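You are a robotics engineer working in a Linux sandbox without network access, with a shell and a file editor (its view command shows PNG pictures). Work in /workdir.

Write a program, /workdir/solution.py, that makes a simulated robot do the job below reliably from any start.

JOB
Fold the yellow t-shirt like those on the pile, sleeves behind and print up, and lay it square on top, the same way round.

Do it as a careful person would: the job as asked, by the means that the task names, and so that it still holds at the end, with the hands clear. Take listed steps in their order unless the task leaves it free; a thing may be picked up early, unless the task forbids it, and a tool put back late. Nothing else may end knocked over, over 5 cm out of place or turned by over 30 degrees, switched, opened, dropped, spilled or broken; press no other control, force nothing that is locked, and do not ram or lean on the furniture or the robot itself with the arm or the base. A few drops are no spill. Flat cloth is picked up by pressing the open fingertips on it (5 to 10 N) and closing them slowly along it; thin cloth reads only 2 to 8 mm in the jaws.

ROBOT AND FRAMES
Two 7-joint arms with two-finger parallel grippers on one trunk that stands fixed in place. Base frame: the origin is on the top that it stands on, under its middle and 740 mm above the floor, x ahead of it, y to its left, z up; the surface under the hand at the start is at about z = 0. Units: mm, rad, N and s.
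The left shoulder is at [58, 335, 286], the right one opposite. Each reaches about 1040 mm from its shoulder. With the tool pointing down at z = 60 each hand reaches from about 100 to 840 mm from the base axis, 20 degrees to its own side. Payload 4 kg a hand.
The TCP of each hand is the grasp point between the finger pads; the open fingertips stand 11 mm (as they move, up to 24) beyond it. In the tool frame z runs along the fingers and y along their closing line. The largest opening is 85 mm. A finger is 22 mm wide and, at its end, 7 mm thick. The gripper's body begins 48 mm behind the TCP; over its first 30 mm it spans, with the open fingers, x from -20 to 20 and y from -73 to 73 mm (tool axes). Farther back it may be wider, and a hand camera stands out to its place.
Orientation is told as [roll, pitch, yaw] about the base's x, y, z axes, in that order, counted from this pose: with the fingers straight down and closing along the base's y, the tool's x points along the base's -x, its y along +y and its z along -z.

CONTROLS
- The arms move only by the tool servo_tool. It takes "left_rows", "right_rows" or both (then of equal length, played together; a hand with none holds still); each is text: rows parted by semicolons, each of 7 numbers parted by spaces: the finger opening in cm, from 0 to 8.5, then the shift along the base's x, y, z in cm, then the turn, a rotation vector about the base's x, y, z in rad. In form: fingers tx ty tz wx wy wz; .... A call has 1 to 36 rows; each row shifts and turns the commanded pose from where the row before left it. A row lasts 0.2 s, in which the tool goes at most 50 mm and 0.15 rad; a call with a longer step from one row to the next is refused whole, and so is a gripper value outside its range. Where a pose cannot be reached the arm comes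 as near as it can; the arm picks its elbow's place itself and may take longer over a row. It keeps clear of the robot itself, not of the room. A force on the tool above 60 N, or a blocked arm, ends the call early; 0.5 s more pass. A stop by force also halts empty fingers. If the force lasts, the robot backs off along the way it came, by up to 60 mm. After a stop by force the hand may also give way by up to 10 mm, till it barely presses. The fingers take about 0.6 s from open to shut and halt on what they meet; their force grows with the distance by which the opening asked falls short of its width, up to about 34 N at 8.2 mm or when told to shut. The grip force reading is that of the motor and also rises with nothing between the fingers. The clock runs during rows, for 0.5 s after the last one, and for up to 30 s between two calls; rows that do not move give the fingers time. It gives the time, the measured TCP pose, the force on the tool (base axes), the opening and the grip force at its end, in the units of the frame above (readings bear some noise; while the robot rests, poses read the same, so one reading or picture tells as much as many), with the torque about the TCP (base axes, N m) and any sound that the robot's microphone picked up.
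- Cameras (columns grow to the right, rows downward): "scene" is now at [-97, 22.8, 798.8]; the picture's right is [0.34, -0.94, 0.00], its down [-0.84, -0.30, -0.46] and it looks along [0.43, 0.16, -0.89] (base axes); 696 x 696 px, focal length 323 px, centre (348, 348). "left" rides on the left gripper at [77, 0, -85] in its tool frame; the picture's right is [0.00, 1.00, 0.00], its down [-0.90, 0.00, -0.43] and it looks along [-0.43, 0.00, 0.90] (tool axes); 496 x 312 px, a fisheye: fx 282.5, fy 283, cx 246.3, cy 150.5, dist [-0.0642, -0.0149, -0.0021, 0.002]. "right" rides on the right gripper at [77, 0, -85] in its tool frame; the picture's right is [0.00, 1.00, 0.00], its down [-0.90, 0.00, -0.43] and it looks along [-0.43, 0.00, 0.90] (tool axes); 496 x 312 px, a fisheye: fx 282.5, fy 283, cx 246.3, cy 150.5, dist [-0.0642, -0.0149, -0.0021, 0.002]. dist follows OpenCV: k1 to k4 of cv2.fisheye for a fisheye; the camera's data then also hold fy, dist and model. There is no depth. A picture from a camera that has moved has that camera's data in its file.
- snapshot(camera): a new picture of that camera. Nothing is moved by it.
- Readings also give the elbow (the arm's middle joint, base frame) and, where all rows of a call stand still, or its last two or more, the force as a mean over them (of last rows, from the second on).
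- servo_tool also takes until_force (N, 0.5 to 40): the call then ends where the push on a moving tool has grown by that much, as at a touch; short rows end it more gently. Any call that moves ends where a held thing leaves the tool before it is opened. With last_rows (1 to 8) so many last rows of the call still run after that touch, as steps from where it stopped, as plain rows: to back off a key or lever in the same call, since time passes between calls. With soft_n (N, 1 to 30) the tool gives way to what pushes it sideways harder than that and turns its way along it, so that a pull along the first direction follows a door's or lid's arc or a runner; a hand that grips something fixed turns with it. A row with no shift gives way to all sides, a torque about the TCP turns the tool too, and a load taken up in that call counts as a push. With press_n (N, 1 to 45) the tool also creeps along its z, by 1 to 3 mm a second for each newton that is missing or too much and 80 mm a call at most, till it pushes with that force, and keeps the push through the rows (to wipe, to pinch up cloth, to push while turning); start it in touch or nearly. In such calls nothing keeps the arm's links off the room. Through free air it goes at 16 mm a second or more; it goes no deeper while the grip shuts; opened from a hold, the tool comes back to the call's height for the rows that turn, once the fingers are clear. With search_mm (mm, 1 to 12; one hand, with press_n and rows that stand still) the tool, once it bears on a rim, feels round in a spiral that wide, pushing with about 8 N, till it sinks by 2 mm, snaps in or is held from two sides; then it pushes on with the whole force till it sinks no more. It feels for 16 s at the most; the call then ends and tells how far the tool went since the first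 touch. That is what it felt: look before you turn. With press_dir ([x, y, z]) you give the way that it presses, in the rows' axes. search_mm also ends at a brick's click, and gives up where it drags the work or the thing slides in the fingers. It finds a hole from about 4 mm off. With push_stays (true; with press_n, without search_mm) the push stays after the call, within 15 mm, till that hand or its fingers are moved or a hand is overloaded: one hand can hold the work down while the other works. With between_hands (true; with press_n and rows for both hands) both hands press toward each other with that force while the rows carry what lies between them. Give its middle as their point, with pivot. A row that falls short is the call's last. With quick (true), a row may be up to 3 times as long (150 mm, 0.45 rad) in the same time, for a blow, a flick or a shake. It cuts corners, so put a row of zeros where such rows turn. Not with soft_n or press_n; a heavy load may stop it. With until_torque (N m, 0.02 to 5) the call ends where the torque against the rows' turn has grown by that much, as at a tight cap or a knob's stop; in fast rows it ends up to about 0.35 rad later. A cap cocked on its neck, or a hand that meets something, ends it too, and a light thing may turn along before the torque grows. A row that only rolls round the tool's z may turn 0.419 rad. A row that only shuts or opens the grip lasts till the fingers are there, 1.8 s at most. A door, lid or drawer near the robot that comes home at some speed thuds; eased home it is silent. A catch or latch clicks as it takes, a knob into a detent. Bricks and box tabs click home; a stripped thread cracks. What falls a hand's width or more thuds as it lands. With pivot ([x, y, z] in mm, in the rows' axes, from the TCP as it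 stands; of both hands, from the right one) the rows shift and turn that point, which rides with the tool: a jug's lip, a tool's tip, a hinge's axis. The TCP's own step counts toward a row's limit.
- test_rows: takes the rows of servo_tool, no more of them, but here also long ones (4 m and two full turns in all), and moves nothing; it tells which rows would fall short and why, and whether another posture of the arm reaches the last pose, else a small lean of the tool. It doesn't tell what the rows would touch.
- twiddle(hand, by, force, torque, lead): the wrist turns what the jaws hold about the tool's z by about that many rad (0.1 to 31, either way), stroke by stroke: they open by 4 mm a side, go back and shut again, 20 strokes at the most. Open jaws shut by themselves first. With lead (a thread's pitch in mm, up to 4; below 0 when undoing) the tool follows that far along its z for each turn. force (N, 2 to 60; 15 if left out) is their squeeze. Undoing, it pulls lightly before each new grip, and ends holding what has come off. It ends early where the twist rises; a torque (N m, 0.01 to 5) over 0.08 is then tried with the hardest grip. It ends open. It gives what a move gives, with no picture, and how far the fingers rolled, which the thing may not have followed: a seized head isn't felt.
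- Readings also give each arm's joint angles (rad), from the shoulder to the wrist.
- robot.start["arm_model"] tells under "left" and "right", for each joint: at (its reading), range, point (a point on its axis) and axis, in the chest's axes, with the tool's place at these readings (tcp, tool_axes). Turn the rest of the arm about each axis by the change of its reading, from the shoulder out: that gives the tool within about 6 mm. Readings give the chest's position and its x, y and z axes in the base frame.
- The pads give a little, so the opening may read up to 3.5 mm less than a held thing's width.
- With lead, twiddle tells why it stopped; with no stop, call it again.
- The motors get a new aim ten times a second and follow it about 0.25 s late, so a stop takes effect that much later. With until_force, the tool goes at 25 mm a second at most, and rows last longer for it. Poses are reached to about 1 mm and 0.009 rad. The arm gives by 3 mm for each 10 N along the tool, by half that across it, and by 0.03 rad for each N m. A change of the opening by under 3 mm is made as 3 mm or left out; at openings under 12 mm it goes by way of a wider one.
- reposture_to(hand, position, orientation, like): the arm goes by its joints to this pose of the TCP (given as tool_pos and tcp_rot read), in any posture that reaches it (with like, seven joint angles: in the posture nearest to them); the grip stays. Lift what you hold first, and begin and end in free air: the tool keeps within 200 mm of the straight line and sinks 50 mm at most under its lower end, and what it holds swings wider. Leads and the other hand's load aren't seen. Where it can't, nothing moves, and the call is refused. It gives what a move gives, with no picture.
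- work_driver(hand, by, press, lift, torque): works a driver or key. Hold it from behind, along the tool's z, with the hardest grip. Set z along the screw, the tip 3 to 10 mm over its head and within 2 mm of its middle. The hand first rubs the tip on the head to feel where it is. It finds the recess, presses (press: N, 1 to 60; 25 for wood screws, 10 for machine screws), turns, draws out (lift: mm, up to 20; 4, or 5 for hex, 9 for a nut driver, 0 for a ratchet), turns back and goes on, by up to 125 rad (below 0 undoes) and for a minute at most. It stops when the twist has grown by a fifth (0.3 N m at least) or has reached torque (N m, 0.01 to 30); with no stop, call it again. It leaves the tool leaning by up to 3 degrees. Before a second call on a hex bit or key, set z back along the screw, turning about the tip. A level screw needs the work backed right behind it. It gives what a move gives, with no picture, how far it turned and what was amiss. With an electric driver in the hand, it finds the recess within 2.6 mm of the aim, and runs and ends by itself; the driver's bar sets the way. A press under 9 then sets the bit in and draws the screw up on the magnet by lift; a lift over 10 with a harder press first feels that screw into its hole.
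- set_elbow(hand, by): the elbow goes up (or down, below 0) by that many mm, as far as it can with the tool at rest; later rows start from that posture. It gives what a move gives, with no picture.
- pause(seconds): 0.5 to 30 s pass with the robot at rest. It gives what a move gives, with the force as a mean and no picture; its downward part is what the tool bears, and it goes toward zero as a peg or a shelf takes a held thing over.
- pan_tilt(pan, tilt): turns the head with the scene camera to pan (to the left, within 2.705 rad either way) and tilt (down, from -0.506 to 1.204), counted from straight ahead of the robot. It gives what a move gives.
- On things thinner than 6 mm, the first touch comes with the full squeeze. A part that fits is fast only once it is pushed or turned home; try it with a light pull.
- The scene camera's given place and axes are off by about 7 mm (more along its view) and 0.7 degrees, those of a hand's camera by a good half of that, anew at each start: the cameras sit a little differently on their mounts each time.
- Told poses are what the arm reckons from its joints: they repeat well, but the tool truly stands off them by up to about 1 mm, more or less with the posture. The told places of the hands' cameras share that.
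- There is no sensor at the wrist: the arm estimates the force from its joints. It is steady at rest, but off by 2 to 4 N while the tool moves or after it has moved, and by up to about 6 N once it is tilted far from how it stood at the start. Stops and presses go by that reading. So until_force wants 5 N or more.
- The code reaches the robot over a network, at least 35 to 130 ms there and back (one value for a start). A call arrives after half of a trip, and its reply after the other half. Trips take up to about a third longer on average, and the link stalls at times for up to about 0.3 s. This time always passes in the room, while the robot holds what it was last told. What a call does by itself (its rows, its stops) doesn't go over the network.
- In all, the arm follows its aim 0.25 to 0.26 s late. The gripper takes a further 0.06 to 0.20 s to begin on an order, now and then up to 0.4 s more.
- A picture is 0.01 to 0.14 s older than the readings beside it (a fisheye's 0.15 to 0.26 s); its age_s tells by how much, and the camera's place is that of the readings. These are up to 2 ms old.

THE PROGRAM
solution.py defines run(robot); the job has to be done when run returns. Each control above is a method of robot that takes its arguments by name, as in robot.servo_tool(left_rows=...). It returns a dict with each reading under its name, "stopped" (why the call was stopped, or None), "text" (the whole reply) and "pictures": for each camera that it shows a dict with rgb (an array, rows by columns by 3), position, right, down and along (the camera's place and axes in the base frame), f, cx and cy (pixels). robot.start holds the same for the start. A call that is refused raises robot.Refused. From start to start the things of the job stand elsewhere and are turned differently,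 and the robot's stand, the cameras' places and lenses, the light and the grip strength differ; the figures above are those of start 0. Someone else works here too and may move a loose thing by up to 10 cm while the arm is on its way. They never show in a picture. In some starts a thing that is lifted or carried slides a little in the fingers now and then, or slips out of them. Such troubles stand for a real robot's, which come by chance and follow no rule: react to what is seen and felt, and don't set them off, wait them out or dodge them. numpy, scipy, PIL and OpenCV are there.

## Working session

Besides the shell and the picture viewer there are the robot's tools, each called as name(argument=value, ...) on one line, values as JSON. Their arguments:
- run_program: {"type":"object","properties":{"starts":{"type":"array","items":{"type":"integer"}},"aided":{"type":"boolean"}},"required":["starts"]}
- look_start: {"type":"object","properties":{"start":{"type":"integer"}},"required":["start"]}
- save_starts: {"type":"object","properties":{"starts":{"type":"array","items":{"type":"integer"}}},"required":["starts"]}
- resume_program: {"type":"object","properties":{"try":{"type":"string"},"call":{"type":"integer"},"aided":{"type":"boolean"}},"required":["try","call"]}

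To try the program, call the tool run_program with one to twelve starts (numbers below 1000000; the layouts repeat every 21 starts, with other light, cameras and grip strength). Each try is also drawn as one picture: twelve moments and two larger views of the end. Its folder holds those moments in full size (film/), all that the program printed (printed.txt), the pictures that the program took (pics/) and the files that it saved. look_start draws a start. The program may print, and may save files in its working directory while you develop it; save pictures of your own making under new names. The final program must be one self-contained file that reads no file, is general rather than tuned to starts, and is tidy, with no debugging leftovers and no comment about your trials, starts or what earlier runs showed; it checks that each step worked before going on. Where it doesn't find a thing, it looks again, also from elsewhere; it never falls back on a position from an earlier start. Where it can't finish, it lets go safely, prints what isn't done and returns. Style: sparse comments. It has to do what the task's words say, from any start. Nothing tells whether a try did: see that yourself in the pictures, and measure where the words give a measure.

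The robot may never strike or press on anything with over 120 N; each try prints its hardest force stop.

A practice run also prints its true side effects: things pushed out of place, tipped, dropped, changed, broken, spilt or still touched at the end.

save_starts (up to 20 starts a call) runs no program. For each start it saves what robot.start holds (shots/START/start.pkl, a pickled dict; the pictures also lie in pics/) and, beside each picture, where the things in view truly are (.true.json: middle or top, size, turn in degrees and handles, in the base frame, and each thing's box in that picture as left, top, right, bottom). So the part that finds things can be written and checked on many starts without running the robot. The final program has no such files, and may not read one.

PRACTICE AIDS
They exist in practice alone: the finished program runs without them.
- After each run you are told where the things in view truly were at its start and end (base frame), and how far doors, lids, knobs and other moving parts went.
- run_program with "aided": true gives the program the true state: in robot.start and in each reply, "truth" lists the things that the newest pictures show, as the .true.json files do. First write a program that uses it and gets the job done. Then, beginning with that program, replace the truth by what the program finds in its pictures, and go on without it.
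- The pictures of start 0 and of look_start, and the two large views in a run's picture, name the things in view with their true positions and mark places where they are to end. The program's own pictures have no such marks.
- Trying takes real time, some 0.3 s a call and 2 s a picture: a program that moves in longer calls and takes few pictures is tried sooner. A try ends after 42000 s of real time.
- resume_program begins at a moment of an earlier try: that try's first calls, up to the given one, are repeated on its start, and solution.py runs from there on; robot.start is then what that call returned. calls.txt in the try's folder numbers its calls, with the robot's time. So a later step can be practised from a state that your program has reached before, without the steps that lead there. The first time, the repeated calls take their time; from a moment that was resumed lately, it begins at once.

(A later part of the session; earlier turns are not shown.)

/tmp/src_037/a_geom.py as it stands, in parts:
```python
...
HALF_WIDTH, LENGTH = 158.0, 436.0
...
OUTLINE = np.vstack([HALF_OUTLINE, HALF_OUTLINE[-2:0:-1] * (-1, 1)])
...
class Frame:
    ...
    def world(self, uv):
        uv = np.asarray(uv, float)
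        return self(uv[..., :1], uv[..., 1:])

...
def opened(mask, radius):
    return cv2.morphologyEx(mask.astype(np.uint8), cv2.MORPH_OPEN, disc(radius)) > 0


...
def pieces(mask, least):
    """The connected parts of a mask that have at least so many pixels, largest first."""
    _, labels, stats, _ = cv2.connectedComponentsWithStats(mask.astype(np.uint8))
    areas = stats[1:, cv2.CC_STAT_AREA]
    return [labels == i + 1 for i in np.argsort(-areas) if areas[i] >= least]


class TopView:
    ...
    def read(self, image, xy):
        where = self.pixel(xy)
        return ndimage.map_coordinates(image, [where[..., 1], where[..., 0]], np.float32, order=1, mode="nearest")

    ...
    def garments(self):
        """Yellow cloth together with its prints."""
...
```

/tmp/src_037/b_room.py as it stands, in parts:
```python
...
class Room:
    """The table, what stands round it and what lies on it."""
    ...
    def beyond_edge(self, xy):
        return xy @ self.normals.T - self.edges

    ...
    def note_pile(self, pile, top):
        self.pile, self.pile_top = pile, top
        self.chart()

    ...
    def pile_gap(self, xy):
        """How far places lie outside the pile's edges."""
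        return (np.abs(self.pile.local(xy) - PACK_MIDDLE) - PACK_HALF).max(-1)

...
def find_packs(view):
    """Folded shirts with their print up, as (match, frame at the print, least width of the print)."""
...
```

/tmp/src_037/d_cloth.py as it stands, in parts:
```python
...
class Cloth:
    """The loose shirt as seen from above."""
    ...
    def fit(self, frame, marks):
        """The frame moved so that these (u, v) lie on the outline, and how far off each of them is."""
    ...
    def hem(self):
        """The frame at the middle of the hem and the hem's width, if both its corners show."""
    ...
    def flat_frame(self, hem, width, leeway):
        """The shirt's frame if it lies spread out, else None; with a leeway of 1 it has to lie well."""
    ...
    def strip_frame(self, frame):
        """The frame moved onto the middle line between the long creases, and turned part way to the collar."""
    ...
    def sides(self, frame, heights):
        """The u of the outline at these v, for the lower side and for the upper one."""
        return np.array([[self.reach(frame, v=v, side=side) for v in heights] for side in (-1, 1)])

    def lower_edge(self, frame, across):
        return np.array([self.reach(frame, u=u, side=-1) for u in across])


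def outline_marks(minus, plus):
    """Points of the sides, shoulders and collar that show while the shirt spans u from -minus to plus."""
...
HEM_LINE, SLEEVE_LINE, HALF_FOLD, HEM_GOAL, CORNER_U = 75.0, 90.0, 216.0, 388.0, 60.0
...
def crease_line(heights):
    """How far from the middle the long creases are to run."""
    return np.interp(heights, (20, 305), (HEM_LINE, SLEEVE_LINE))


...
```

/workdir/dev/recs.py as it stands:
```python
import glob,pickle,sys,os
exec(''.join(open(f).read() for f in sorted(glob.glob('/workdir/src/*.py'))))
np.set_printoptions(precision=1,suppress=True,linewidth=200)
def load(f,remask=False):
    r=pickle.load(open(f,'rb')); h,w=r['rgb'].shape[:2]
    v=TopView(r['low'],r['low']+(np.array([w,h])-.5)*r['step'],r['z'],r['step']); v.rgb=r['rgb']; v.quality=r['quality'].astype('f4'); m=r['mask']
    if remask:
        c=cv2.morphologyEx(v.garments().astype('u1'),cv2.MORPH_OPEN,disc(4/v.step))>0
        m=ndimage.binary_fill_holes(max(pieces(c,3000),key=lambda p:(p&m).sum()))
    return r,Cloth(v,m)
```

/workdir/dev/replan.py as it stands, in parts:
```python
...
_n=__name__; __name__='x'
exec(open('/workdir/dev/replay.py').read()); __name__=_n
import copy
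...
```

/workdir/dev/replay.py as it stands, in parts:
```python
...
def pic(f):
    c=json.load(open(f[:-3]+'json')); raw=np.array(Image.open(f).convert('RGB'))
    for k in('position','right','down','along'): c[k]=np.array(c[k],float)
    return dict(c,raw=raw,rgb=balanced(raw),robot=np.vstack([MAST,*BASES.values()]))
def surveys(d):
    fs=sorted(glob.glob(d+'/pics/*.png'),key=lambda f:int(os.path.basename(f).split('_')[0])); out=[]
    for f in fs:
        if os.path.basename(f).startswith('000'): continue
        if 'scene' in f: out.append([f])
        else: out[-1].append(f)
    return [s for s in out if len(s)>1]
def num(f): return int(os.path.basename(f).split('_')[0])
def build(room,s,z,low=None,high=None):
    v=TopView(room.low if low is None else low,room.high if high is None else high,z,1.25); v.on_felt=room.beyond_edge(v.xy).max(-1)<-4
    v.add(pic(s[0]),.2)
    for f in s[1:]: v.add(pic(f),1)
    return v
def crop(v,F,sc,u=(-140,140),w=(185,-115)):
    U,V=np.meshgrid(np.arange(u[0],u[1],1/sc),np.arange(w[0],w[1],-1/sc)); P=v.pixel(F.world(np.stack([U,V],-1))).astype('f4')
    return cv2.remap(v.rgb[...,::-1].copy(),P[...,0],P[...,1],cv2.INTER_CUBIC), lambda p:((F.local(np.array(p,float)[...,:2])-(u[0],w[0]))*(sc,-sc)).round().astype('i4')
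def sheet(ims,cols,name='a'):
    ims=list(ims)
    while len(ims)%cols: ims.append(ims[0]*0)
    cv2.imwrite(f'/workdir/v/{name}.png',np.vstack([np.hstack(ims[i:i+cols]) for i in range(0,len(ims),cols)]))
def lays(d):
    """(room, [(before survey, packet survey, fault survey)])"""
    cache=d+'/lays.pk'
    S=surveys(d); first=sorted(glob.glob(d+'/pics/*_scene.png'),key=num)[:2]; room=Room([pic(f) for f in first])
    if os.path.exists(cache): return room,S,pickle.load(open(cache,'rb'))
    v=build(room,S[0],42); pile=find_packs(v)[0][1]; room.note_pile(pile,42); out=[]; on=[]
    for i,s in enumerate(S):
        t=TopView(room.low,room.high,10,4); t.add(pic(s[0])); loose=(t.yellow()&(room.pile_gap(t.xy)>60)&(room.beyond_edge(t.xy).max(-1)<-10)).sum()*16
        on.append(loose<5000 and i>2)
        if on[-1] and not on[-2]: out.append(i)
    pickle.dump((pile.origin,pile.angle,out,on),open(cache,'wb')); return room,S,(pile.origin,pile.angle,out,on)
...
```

View /workdir/v/a.png

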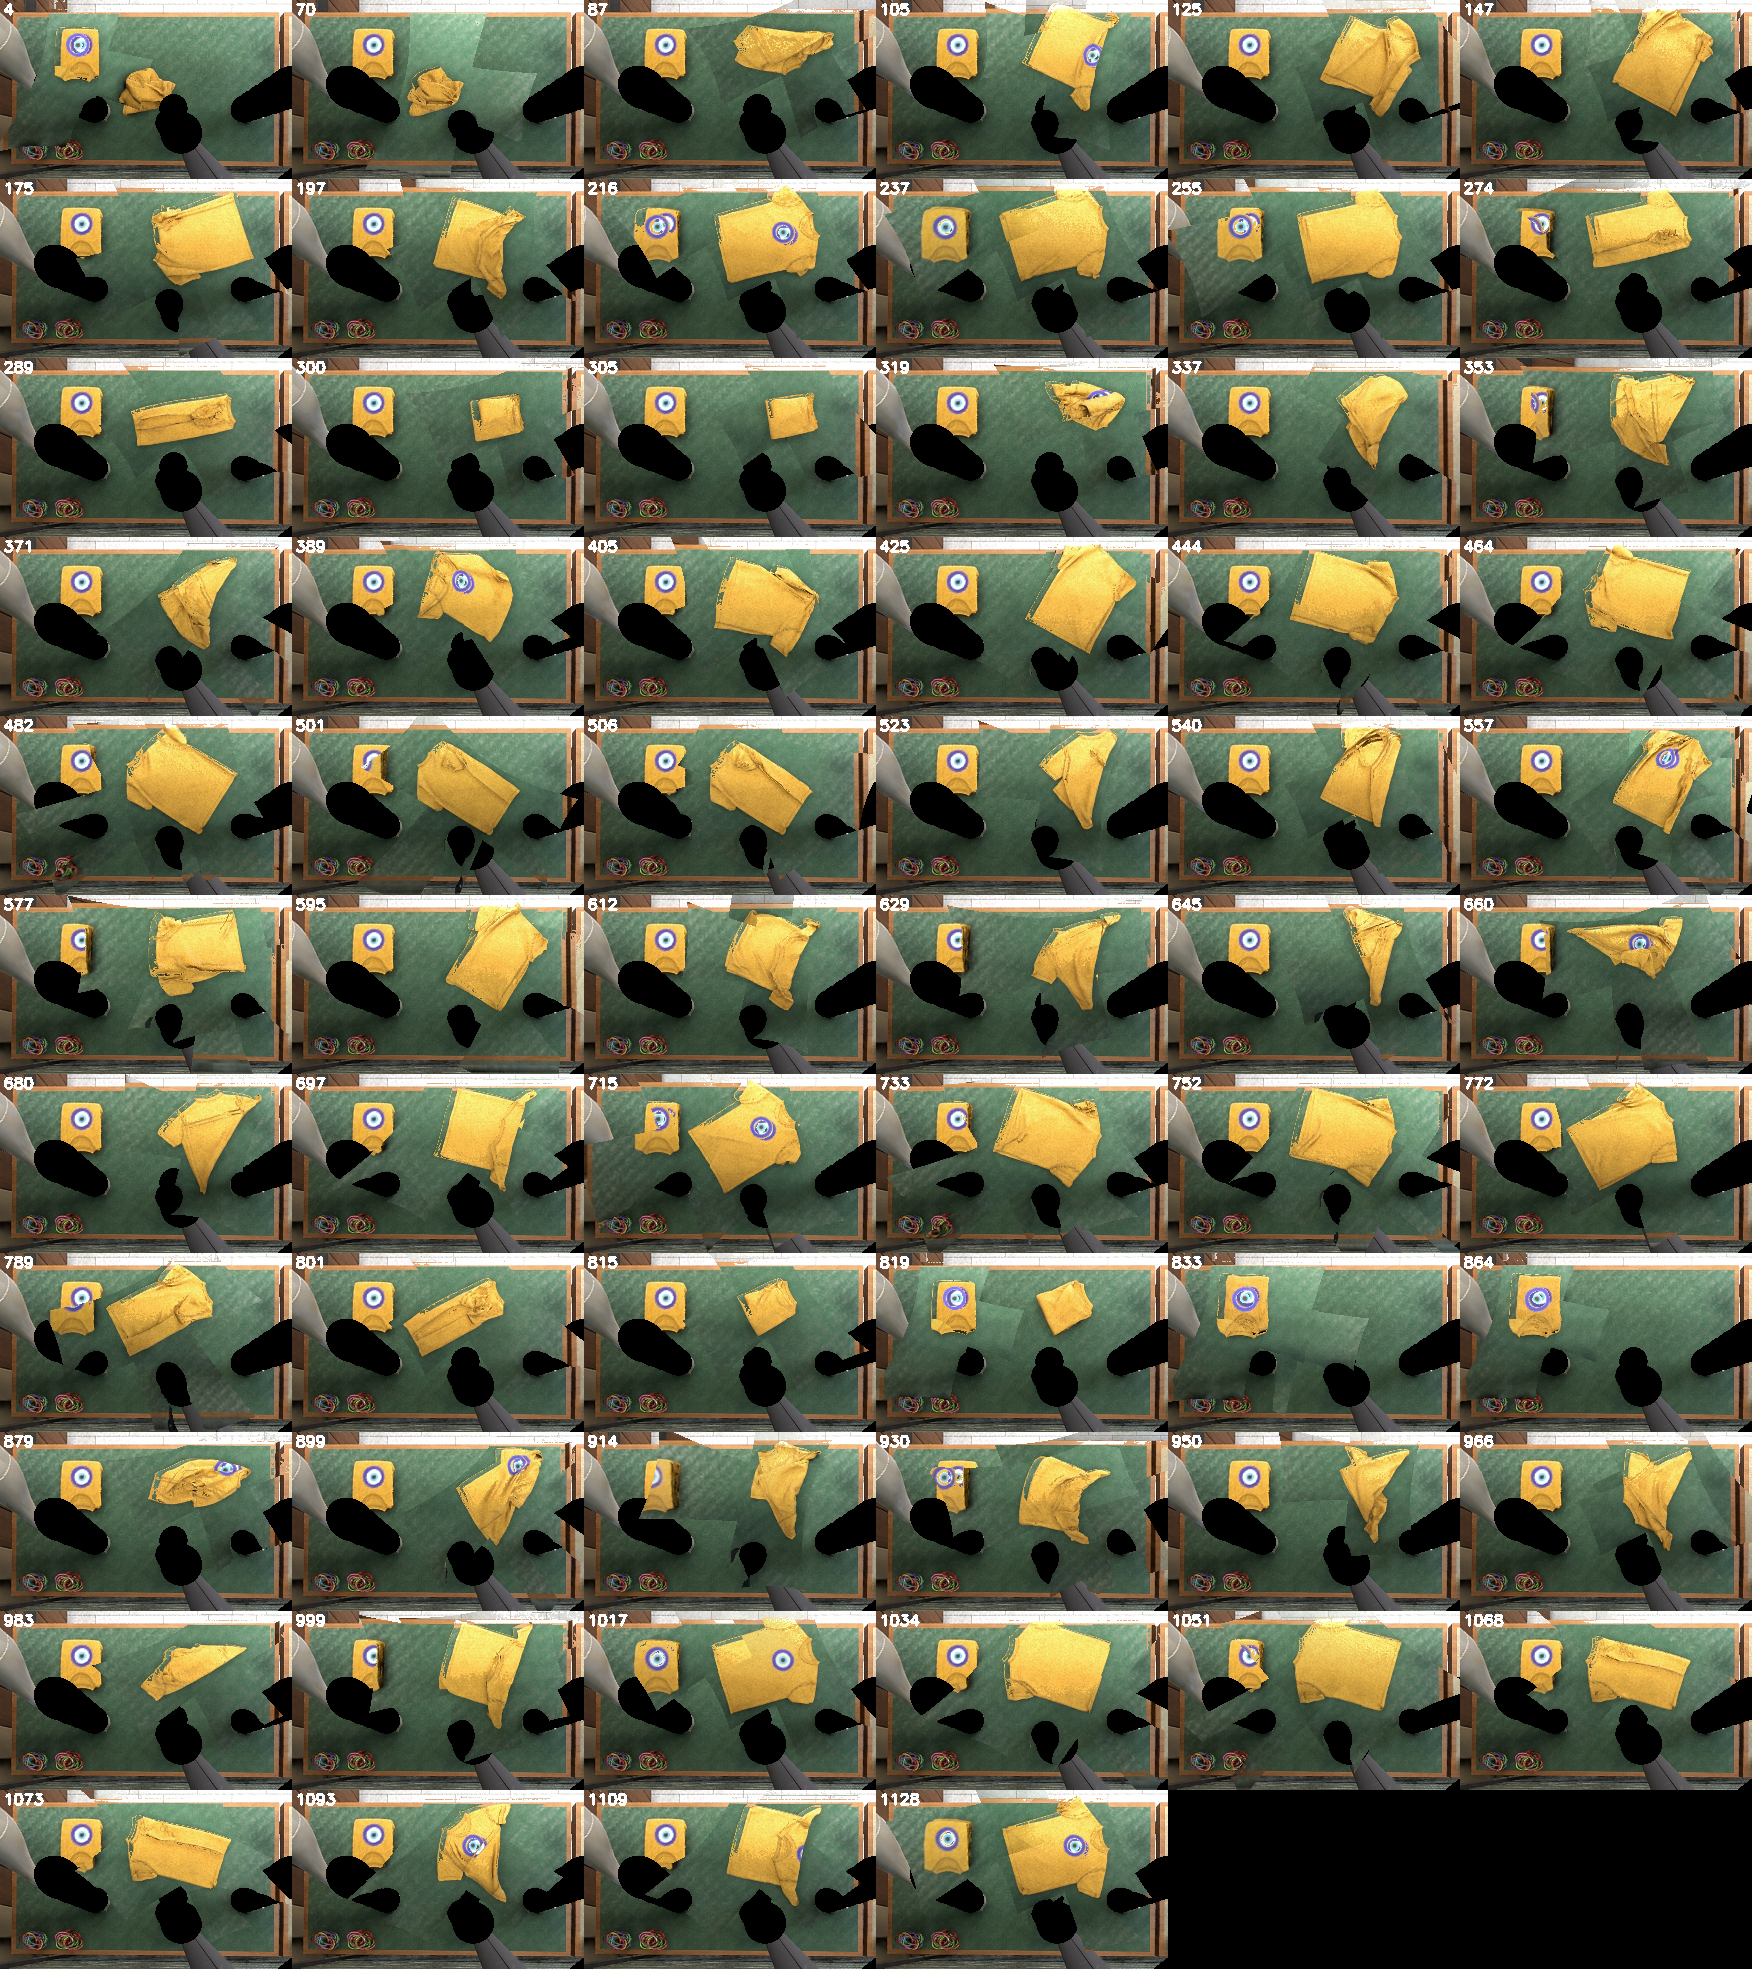

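```bash
cd /workdir && cat src/d_cloth.py && sed -n 24,50p src/a_geom.py
```

```text
# ---------------------------------------------------------------- the shirt

class Cloth:
    """The loose shirt as seen from above."""

    def __init__(self, view, mask):
        self.view, self.mask = view, mask
        self.gap = view.distance(mask)
        self.points = view.xy[mask][::5].astype(float)
        self.centre = self.points.mean(0)
        self.face_up = (view.blue() & mask).sum() * view.step ** 2 > 400
        contour = max(cv2.findContours(mask.astype(np.uint8), cv2.RETR_EXTERNAL, cv2.CHAIN_APPROX_NONE)[0], key=len)
        contour = contour[::1 if cv2.contourArea(contour, True) > 0 else -1, 0] * view.step + view.low
        contour = ndimage.gaussian_filter1d(contour, 2, axis=0, mode="wrap")
        self.rim = along_line(np.vstack([contour, contour[:1]]), 3)
        ahead, behind = np.roll(self.rim, -9, 0) - self.rim, self.rim - np.roll(self.rim, 9, 0)
        self.bend = wrap(heading(ahead) - heading(behind))
        self.out = -perp(unit(unit(ahead) + unit(behind)))
        peaks = self.bend == ndimage.maximum_filter1d(self.bend, 17, mode="wrap")
        self.corners = np.flatnonzero(peaks & (self.bend > 0.5))

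    def stretch(self, first, last):
        """The outline from one index to another, anticlockwise."""
        return self.rim[(first + np.arange((last - first) % len(self.rim) + 1)) % len(self.rim)]

    def slimness(self, corner, radius):
        """Near 1 for a narrow tip that sticks out, near 0 on a straight edge."""
        inside = (norm(self.points - self.rim[corner]) < radius).sum() * 5 * self.view.step ** 2
        return 1 - 2 * inside / (np.pi * radius ** 2)

    def reach(self, frame, u=None, v=None, side=1, width=8.0):
        """How far the cloth goes to one side along the line with this u, or with this v."""
        uv = frame.local(self.points)
        across, along = (uv[:, 0] - u, uv[:, 1]) if v is None else (uv[:, 1] - v, uv[:, 0])
        along = side * along[np.abs(across) < width]
        if len(along) < 10:
            raise Setback("the shirt is not where it should be")
        return side * np.partition(along, -3)[-3]

    def fit(self, frame, marks):
        """The frame moved so that these (u, v) lie on the outline, and how far off each of them is."""
        middle = marks.mean(0)

        def moved(x):
            turned = Frame((0, 0), frame.angle + x[2] / 200)
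            return Frame(frame(*middle) + x[:2] - turned(*middle), turned.angle)

        def misses(x):
            return self.view.read(self.gap, moved(x).world(marks)).astype(float)

        x = optimize.least_squares(misses, np.zeros(3), lambda at: optimize.approx_fprime(at, misses, 0.7),
                                   loss="soft_l1", f_scale=5).x
        return moved(x), misses(x)

    def hem(self):
        """The frame at the middle of the hem and the hem's width, if both its corners show."""
        found = []
        for first, last in itertools.permutations(self.corners, 2):
            a, b = self.rim[first], self.rim[last]
            width, inward = norm(b - a), perp(unit(b - a))
            if not 265 < width < 342 or np.abs(dot(self.stretch(first, last) - a, inward)).max() > 23:
                continue
            sides = [self.rim[(corner + step * 35) % len(self.rim)] - self.rim[corner]
                     for corner, step in ((first, -1), (last, 1))]
            squares = dot(np.array(sides), inward) / 105
            if squares.min() > 0.66 and squares.mean() > 0.81:
                found.append((squares.min() - abs(width - 305) / 200, Frame((a + b) / 2, heading(inward)), width))
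        return max(found, key=lambda hem: hem[0])[1:] if found else None

    def flat_frame(self, hem, width, leeway):
        """The shirt's frame if it lies spread out, else None; with a leeway of 1 it has to lie well."""
        frame, misses = self.fit(hem, outline_marks(HALF_WIDTH, HALF_WIDTH))
        u, v = frame.local(self.points).T
        if np.abs(misses + 2).max() > 9 * leeway or np.abs(u[v < 200]).max(initial=0) > HALF_WIDTH + 20:
            return None
        sleeve = min(self.reach(frame, v=300, side=side, width=35) * side for side in (-1, 1))
        lengths = self.lower_edge(frame, (-120, 0, 120))
        return frame if max((218 - sleeve) / 30, (330 - width) / 36, np.abs(lengths + 4).max() / 11) < leeway else None

    def strip_frame(self, frame):
        """The frame moved onto the middle line between the long creases, and turned part way to the collar."""
        heights = np.arange(170, 390, 30)
        for _ in range(2):
            slope, offset = np.polyfit(heights, self.sides(frame, heights).mean(0), 1)
            frame = Frame(frame(offset, 0), frame.angle + np.arctan(slope))
        shifts = grid(np.arange(-30, 31, 2), np.arange(-40, 41, 2))
        misses = self.view.read(self.gap, frame.world(outline_marks(86, 86) + shifts[:, None]))
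        aside, ahead = shifts[np.minimum(np.abs(misses), 8).sum(1).argmin()]
        turned = Frame(frame(0, HALF_FOLD + ahead), frame.angle + 0.4 * aside / (LENGTH - HALF_FOLD))
        return Frame(turned(0, -HALF_FOLD), turned.angle)

    def sides(self, frame, heights):
        """The u of the outline at these v, for the lower side and for the upper one."""
        return np.array([[self.reach(frame, v=v, side=side) for v in heights] for side in (-1, 1)])

    def lower_edge(self, frame, across):
        return np.array([self.reach(frame, u=u, side=-1) for u in across])


def outline_marks(minus, plus):
    """Points of the sides, shoulders and collar that show while the shirt spans u from -minus to plus."""
    top = along_line(HALF_OUTLINE[5:], 10)
    marks = []
    for side, span in ((-1, minus), (1, plus)):
        half = [(u, v) for u, v in top if u < span - 18]
        if span == HALF_WIDTH:
            half += [(HALF_WIDTH + v / 52, v) for v in np.arange(45, 230, 15)]
        marks.append(np.array(half) * (side, 1))
    return np.vstack(marks)


# ---------------------------------------------------------------- choosing where to lay the shirt

HEM_LINE, SLEEVE_LINE, HALF_FOLD, HEM_GOAL, CORNER_U = 75.0, 90.0, 216.0, 388.0, 60.0
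HEM_HOLD, HEM_HANG, PACK_HOLD = 16.0, 412.0, -50.0


def crease_line(heights):
    """How far from the middle the long creases are to run."""
    return np.interp(heights, (20, 305), (HEM_LINE, SLEEVE_LINE))


class Layout:
    """Quick estimates of how well the hands can work at places, for many places at once."""

    def __init__(self, room):
        self.room = room
        cells = room.map.xy[1::3, 1::3]
        near = room.beyond_edge(cells).max(-1) < 180
        leans = LEANS[(np.round(LEANS / 0.125) % 2 == 0).all(1)]
        self.tables, tops = {}, cv2.dilate(room.height, disc(3))
        for hand, z in itertools.product(HANDS, (10, 440)):
            poses = np.zeros((near.sum(), len(leans), 7), np.float32)
            poses[..., :2], poses[..., 4:6] = cells[near][:, None], leans
            poses[..., 2] = np.maximum(z, room.lookup(tops, cells[near]) + 10)[:, None]
            poses[..., 3] = azimuth(hand, poses)
            balls = arm_balls(hand, poses).astype(np.float32)
            balls[..., CAMERA, :] = balls[..., PALM, None, :]
            table = np.full(near.shape, 60.0)
            cost = room.pose_cost(hand, poses, balls) + (4 if z < 100 else 1) * norm(leans) ** 2
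            table[near] = np.minimum(cost.min(1), 60)
            table = cv2.GaussianBlur(cv2.resize(table, room.map.quality.shape[::-1]), (0, 0), 1.3)
            self.tables[hand, z < 100] = table + 0.3 * ((norm(room.map.xy - SHOULDER[hand][:2]) - 450) / 150) ** 2
        places = grid(*(np.arange(low, high, 20) for low, high in zip(room.low, room.high)))
        places = places[room.lookup(np.minimum(self.tables["left", True], self.tables["right", True]), places) < 8]
        places = places[room.beyond_edge(places).max(-1) < 0]
        angles = heading(room.normals[0]) + np.arange(24) * np.pi / 12
        self.spots = Frame(np.repeat(places, len(angles), 0), np.tile(angles, len(places)))

    def hand_cost(self, hand, xy, low=True):
        return self.room.lookup(self.tables[hand, low], xy)

    def pinch_cost(self, *places):
        return sum(self.room.lookup(self.room.pinch_cost, xy) for xy in places)

    def fall_cost(self, *places):
        return sum(self.room.lookup(self.room.fall_cost, xy) for xy in places)

    def cloth_cost(self, frames, outline):
        outline = np.asarray(outline, float)
        rim = along_line(np.vstack([outline, outline[:1]]), 45)
        inner = (rim[::3] + outline.mean(0)) / 2
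        return sum(self.room.lookup(self.room.cloth_cost, frames(u, v)) for u, v in np.vstack([rim, inner]))

    def pair_cost(self, left, right, low=True):
        a, b = SHOULDER["left"][:2], SHOULDER["right"][:2]
        gap = np.minimum(gap_to_segment(left, b, right), gap_to_segment(right, a, left))
        crossed = ((dot(perp(left - a), b - a) * dot(perp(left - a), right - a) < 0)
                   & (dot(perp(right - b), a - b) * dot(perp(right - b), left - b) < 0))
        # Hands that are close together have to turn their cameras away from each other.
        wound = sum(np.minimum(over(np.abs(wrap(heading(own - other) - azimuth(hand, own))) - 2.3, 0.25), 5)
                    for hand, own, other in (("left", left, right), ("right", right, left)))
        return (self.hand_cost("left", left, low) + self.hand_cost("right", right, low)
                + over(135 - np.where(crossed, -30, gap), 28) + wound * (norm(left - right) < 170))

    def either_way(self, first, second):
        """Costs of two runs of places with the left hand on the first, and with it on the second."""
        return np.array([sum(map(self.pair_cost, a, b)) for a, b in ((first, second), (second, first))])

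    def pile_cost(self, pile):
        """Of laying the packet with both hands on a pile in this frame, for either way of them."""
        return self.either_way(*[[pile(s * CORNER_U, v) for v in (PACK_HOLD, 140)] for s in (1, -1)])

    def way_into_reach(self):
        """Two shifts along its edges that take the pile over free table to where both hands reach it, or None."""
        room, pile = self.room, self.room.pile
        things = np.vstack([*room.clutter, *(POSTS[:, None] + 50 * way(np.arange(12) * np.pi / 6))])

        def cost(legs):
            shifts = np.vstack([np.linspace(0, legs[0], 5)[1:], np.linspace(legs[0], sum(legs), 5)[1:]])[:, None]
            gaps = np.minimum(room.pile_gap(things - shifts).min(1),
                              -room.beyond_edge(room.pile_outline() + shifts).max((1, 2)))
            return (self.pile_cost(pile.shifted(sum(legs))).min() + norm(np.array(legs)).sum() / 13
                    + over(30 - gaps.min(), 4) + over(70 - gaps[3::4].min(), 15))

        steps = np.arange(-240, 241, 30)
        best = min(([pile.u * u, pile.v * v][::order] for u, v, order in grid(steps, steps, (1, -1))
                    if np.hypot(u, v) > 70), key=cost)
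        return best if cost(best) < 70 else None

    def place_cost(self, f):
        """Of a shirt lying in this frame, to be pinched there and turned to the pile's direction."""
        return (self.cloth_cost(f, OUTLINE) + 1.5 * wrap(f.angle - self.room.pile.angle - np.pi) ** 2
                + sum(self.pinch_cost(f(s * 145, 25), f(s * 195, 295), f(s * CORNER_U, -10)) for s in (-1, 1)))

    def folding_cost(self, f):
        """Of the hands' work on a shirt that lies face down in this frame."""
        cost = self.either_way(*[[f(s * CORNER_U, 20), f(s * CORNER_U, HEM_GOAL)] for s in (-1, 1)]).min(0)
        for s in (-1, 1):
            cost = cost + self.either_way([f(s * 135, 25), f(s * 40, 25)], [f(s * 190, 295), f(-s * 10, 295)]).min(0)
        here = self.either_way(*[[f(s * CORNER_U, HALF_FOLD + 20)] for s in (-1, 1)])
        there = self.pile_cost(self.room.pile)
        return cost + np.minimum(*(2 * a + b for a, b in zip(here, there - there.min())))

    def lay_cost(self, sides, half, length):
        """Of drawing the cloth out at each spot, with the hands on these sides of it."""
        f = self.spots
        cost = self.fall_cost(f(0, length + 45)) * (1.0 if len(sides) == 1 else 0.15)
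        hanging = f(-half - 30, length + 45), f(half + 30, length + 45)
        cost = cost + sum(over(90 - gap_to_segment(post, *hanging), 14) for post in POSTS)
        for v, low in ((-20, True), (length + 45, False)):
            places = {hand: f(side * half, v) for hand, side in sides.items()}
            cost = cost + (self.pair_cost(places["left"], places["right"], low) if len(sides) == 2
                           else sum(self.hand_cost(hand, xy, low) for hand, xy in places.items()))
        return cost

    def hem_lay_cost(self):
        return np.minimum(*(self.lay_cost(dict(zip(HANDS, signs)), HALF_WIDTH - HEM_HOLD, HEM_HANG)
                            for signs in ((1, -1), (-1, 1))))

    def near(self, spot, distance):
        return (norm(self.spots.origin - spot.origin) < distance) & (np.abs(wrap(self.spots.angle - spot.angle)) < 0.3)

    def best_spots(self, cost, count, apart=50):
        """Indices of the cheapest spots that are unlike each other."""
        for _ in range(count):
            best = cost.argmin()
            yield best
            cost = np.where(self.near(self.spots[best], apart), np.inf, cost)
# The garment, as (u, v): across from its middle and up from its hem.
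HALF_WIDTH, LENGTH = 158.0, 436.0
HALF_OUTLINE = np.array([(0, 0), (158, 0), (163, 259), (201, 255), (238, 332), (128, 400),
                         (63, 427), (50, 435), (25, 427), (0, 425)], float)
OUTLINE = np.vstack([HALF_OUTLINE, HALF_OUTLINE[-2:0:-1] * (-1, 1)])
PRINT_RADIUS = 48.0
# A folded one, as (u, v) from the middle of its print.
PACK_MIDDLE, PACK_HALF, PACK_HEIGHT = np.array([0.0, 36.0]), np.array([92.0, 110.0]), 21.0
COLLAR_SEAMS = ([(1, 79), (16, 82), (31, 89), (42, 100), (51, 113), (56, 124)],
                [(1, 99), (16, 101), (28, 108), (39, 124)], [(1, 119), (32, 121)])
COLLAR_RIBS = [(1, 91), (20, 92), (36, 103), (45, 120), (51, 135)], [(1, 127), (34, 131)]
PACK_OUTLINE = np.array([(0, -73), (72, -72), (82, -60), (88, 108), (62, 127), (49, 141), (25, 132), (0, 130)], float)


class Setback(Exception):
    """A step did not work, but the job can be taken up again."""


class Miss(Setback):
    """A pinch got no hold, and the cloth lies much as it did."""


class Stuck(Exception):
    """The job cannot be finished."""


# ---------------------------------------------------------------- geometry
```

```bash
cd /workdir && sed -n 215,398p src/a_geom.py
```

```text
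        elbows, strain, rows = [], [], []
        for a, b in zip([path[0], *path], path):
            count = 1 + int(max(norm(b[:3] - a[:3]) / 35, norm(b[3:6] - a[3:6]) / 0.2))
            poses, fastest = np.vstack([np.linspace(a, b, count + 1)[1:], b]), 0
            for p, goal in zip(poses, np.stack(tool_axes(poses), 1)):
                points, axes, tool = self.place(joints)
                miss = np.r_[(p[:3] - TIP * goal[2] - points[-1]) / 1000, np.cross(tool, goal).sum(0) / 2]
                effect = np.c_[np.cross(axes, points[-1] - points[:-1]) / 1000, axes]
                step = effect @ np.linalg.solve(effect.T @ effect + 1e-4 * np.eye(6), miss)
                joints, fastest = joints + step, max(fastest, np.abs(step).max())
            elbows.append(points[3])
            spare = np.minimum(joints - self.limits[:, 0], self.limits[:, 1] - joints)
            strain.append(over(0.1 - spare, 0.03).sum())
            rows.append(min(fastest, 0.5) * count / JOINT_STEP)
        return np.array(elbows), np.array(strain), np.array(rows)


# ---------------------------------------------------------------- pictures

FELT = np.array([-0.27, 0.23])
CLOSE = 0.2


def project(camera, points):
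    """Pixel columns and rows of points; the camera's place and axes may be arrays."""
    ray = points - np.asarray(camera["position"], float)
    x, y, z = (dot(ray, np.asarray(camera[axis], float)) for axis in ("right", "down", "along"))
    off = np.hypot(x, y) + 1e-9
    angle = np.minimum(np.arctan2(off, z), 1.4)
    if camera.get("model") == "fisheye":
        radius = angle * (1 + sum(k * angle ** (2 * i + 2) for i, k in enumerate(camera["dist"])))
    else:
        radius = np.tan(angle)
    return (camera["cx"] + camera["f"] * radius * x / off,
            camera["cy"] + camera.get("fy", camera["f"]) * radius * y / off)


def in_sight(camera, column, row):
    """Inside the picture, and in a hand's picture not behind its open fingers."""
    rows, columns = camera["rgb"].shape[:2]
    inside = (column > 2) & (column < columns - 3) & (row > 2) & (row < rows - 3)
    if camera.get("model") == "fisheye":
        aside = np.abs(column - camera["cx"])
        inside &= (aside < 205) & ((row < camera["cy"] + 30) | (aside < 76))
    return inside


def unhidden(camera, points):
    """Which points are not behind the robot, given as rows of x, y, z, radius."""
    eye, robot = np.asarray(camera["position"], float), camera["robot"]
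    reach = norm(robot[:, :3] - eye)
    cone = np.sqrt(1 - np.minimum((robot[:, 3] + 8) / reach, 0.9) ** 2)
    rays = points - eye
    return ~((unit(rays) @ unit(robot[:, :3] - eye).T > cone) & (norm(rays)[..., None] > reach - 50)).any(-1)


def sharpness(camera, points):
    """How well a camera shows points of the table: 1 straight below it from 400 mm."""
    ray = np.asarray(camera["position"], float) - points
    return 400 * ray[..., 2] ** 2 / norm(ray) ** 3


def chroma(rgb):
    logs = np.log(rgb.astype(np.float32) + 4)
    return logs[..., 0] - logs[..., 1], logs[..., 1] - logs[..., 2]


def overexposed(rgb):
    return rgb[..., :2].min(-1) > 246


def balanced(rgb):
    """The picture with its colour cast taken out, going by the felt."""
    red, green = chroma(rgb[::4, ::4])
    felt = (red < -0.12) & (green > 0) & (rgb[::4, ::4, 1] > 50)
    if felt.mean() < 0.03:
        return rgb
    gains = np.exp([FELT[0] - np.median(red[felt]), 0, np.median(green[felt]) - FELT[1]])
    return np.where(overexposed(rgb)[..., None], rgb, rgb * gains / gains.max()).astype(np.uint8)


def disc(radius):
    return cv2.getStructuringElement(cv2.MORPH_ELLIPSE, (2 * int(radius) + 1,) * 2)


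def opened(mask, radius):
    return cv2.morphologyEx(mask.astype(np.uint8), cv2.MORPH_OPEN, disc(radius)) > 0


def closed(mask, radius):
    return cv2.morphologyEx(mask.astype(np.uint8), cv2.MORPH_CLOSE, disc(radius)) > 0


def pieces(mask, least):
    """The connected parts of a mask that have at least so many pixels, largest first."""
    _, labels, stats, _ = cv2.connectedComponentsWithStats(mask.astype(np.uint8))
    areas = stats[1:, cv2.CC_STAT_AREA]
    return [labels == i + 1 for i in np.argsort(-areas) if areas[i] >= least]


class TopView:
    """A level plane as seen from straight above, pieced together from pictures."""

    def __init__(self, low, high, z, step):
        self.low, self.z, self.step = np.asarray(low, float), z, step
        xy = np.meshgrid(np.arange(low[0], high[0], step), np.arange(low[1], high[1], step))
        self.xy = np.stack(xy, -1).astype(np.float32)
        self.rgb = np.zeros(self.xy.shape[:2] + (3,), np.uint8)
        self.quality = np.zeros(self.xy.shape[:2], np.float32)
        self.bare, self.on_felt, self.behind_pile = np.zeros((3, *self.xy.shape[:2]), bool)

    def add(self, camera, weight=1.0):
        points = lifted(self.xy, self.z)
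        column, row = (a.astype(np.float32) for a in project(camera, points))
        skip = max(int(8 / self.step), 1)
        clear = cv2.resize(unhidden(camera, points[::skip, ::skip]).astype(np.uint8), self.quality.shape[::-1])
        quality = weight * sharpness(camera, points) * in_sight(camera, column, row) * clear
        better = quality > self.quality * 1.5
        rgb, raw = (cv2.remap(camera[name], column, row, cv2.INTER_CUBIC) for name in ("rgb", "raw"))
        # Glare makes wood look like cloth and cloth look white; there the earlier picture stays.
        glare = (raw[..., 0] > 244) & (~self.on_felt | (raw[..., 2] > 215))
        fresh = better & ~(glare & (self.quality > 0))
        self.rgb[fresh], self.quality[better] = rgb[fresh], quality[better]
        self.bare |= (quality > CLOSE) & (chroma(cv2.blur(rgb, (3, 3)))[0] < FELT[0] / 2)
        return fresh

    def pixel(self, xy):
        return (np.asarray(xy, float) - self.low) / self.step

    def read(self, image, xy):
        where = self.pixel(xy)
        return ndimage.map_coordinates(image, [where[..., 1], where[..., 0]], np.float32, order=1, mode="nearest")

    def polygon(self, xy):
        mask = np.zeros(self.quality.shape, np.uint8)
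        return cv2.fillPoly(mask, [np.round(self.pixel(xy)).astype(np.int32)], 1) > 0

    def grown(self, mask, by):
        return self.distance(mask) <= by

    def distance(self, mask):
        """Signed distance from a mask, below zero inside it."""
        inside = mask.astype(np.uint8)
        pixels = cv2.distanceTransform(1 - inside, cv2.DIST_L2, 5) - cv2.distanceTransform(inside, cv2.DIST_L2, 5)
        return self.step * np.clip(pixels, -1e4, 1e4)

    def colours(self):
        return chroma(cv2.GaussianBlur(self.rgb, (0, 0), max(0.6, 1.2 / self.step)))

    def yellow(self):
        red, green = self.colours()
        plain = (red > -0.07) & (green > 0.39) & (green - 1.3 * red > 0.28) & (self.rgb[..., 0] > 45)
        pale = ((self.rgb[..., 1] > 150) & (red > -0.17) & (green > 0.18)
                & (green + 1.25 * red > 0.1) & (green - 2 * red > 0.2))
        glaring = pale | self.on_felt & overexposed(self.rgb) & (green > 0.06)
        return plain | opened(plain | glaring, 7 / self.step)

    def blue(self):
        red, green = self.colours()
        return (green < -0.25) & (np.abs(red - 0.05) < 0.4) & (self.rgb[..., 2] > 60)

    def seams(self):
        """Thin dark lines on the cloth."""
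        light = np.log(self.rgb.sum(-1, np.float32) + 10)
        ridges = cv2.GaussianBlur(light, (0, 0), 3.75 / self.step) - cv2.GaussianBlur(light, (0, 0), 1.25 / self.step)
        return np.clip(ridges, -0.03, 0.03) * (self.distance(self.yellow()) < -2)

    def hull(self, points):
        return self.polygon(cv2.convexHull(np.float32(points))[:, 0])

    def garments(self):
        """Yellow cloth together with its prints."""
        cloth = self.yellow()
        near = self.grown(cloth, 9)
        for ring in pieces(self.blue(), 120 / self.step ** 2):
            if near[ring].mean() > 0.15:
                cloth |= self.grown(self.hull(self.xy[ring]), 2)
        return closed(cloth, 2.6 / self.step)

    def footprint(self, place):
        """The garments at this place as seen from close by, less their flanks, which some picture shows to be felt."""
        solid = opened(self.garments() & ~self.bare & (self.quality > CLOSE), 3 / self.step)
        near = norm(self.xy - place) < 62
        return ndimage.binary_fill_holes(sum((part for part in pieces(solid, 500) if part[near].any()), near))
```

```bash
cd /workdir && cat > /tmp/m5.py <<'E'
__name__='y'
exec(open('/workdir/dev/replay.py').read())
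np.set_printoptions(precision=0,suppress=True,linewidth=160)
d='/workdir/runs/037_start1041'; S={num(s[0]):s for s in surveys(d)}; room=Room([pic(f) for f in sorted(glob.glob(d+'/pics/*_scene.png'),key=num)[:2]])
v=build(room,S[4],42); room.note_pile(find_packs(v)[0][1],42)
def cl(n,z=4):
    v=build(room,S[n],z); m=opened(v.garments()&(room.pile_gap(v.xy)>35),4/v.step)
    return Cloth(v,ndimage.binary_fill_holes(pieces(m&(room.beyond_edge(v.xy).max(-1)<60),3000)[0]))
ims=[]
def show(c,F,n):
    im,px=crop(c.view,F,0.8,(-270,270),(480,-50)); cv2.polylines(im,[px(F.world(OUTLINE))],True,(255,255,255),1)
    for s in(-1,1): cv2.polylines(im,[px(F.world([(s*75,20),(s*90,305),(s*90,420)]))],False,(0,0,255),1)
    cv2.polylines(im,[px(c.rim)],True,(255,0,0),1); cv2.polylines(im,[px(F.world([(-100,216),(100,216)]))],False,(0,0,255),1)
    cv2.putText(im,str(n),(3,14),0,.5,(255,255,255),1); ims.append(im)
h=np.arange(40,390,40)
for seq in ((255,274,289,300),(772,789,801,815),(482,501),(1051,1068)):
    c=cl(seq[0]); hem=c.hem(); F=c.flat_frame(*hem,3); show(c,F,seq[0])
    c=cl(seq[1]); F,_=c.fit(F,outline_marks(SLEEVE_LINE,HALF_WIDTH)); print(seq[1],-c.sides(F,h)[0]-crease_line(h)); show(c,F,seq[1])
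    if len(seq)>2:
        c=cl(seq[2]); F=c.strip_frame(F); print(seq[2],c.sides(F,h),c.lower_edge(F,(-50,0,50))); show(c,F,seq[2])
        c=cl(seq[3],10); print(seq[3],c.lower_edge(F,(-50,0,50))); show(c,F,seq[3])
sheet(ims,4)
E
python3 /tmp/m5.py
```

```text
274 [16. 14. 13.  9.  7.  4. -0. -3. -6.]
289 [[-87. -88. -88. -89. -89. -90. -89. -88. -86.]
 [ 88.  90.  90.  91.  90.  89.  86.  85.  85.]] [-17. -17. -18.]
300 [192. 193. 195.]
789 [15. 16. 13.  6.  6.  5. -2. -6.  5.]
801 [[-97. -99. -98. -96. -95. -94. -92. -84. -90.]
 [ 83.  88.  93.  94.  95.  94.  91.  91.  90.]] [-11. -13. -16.]
815 [204. 202. 204.]
501 [19. 19. 19. 20. 19. 16. 15. 14. 11.]
1068 [ 12.  11.   8.   5.  -1.  -6. -13. -15. -19.]
```

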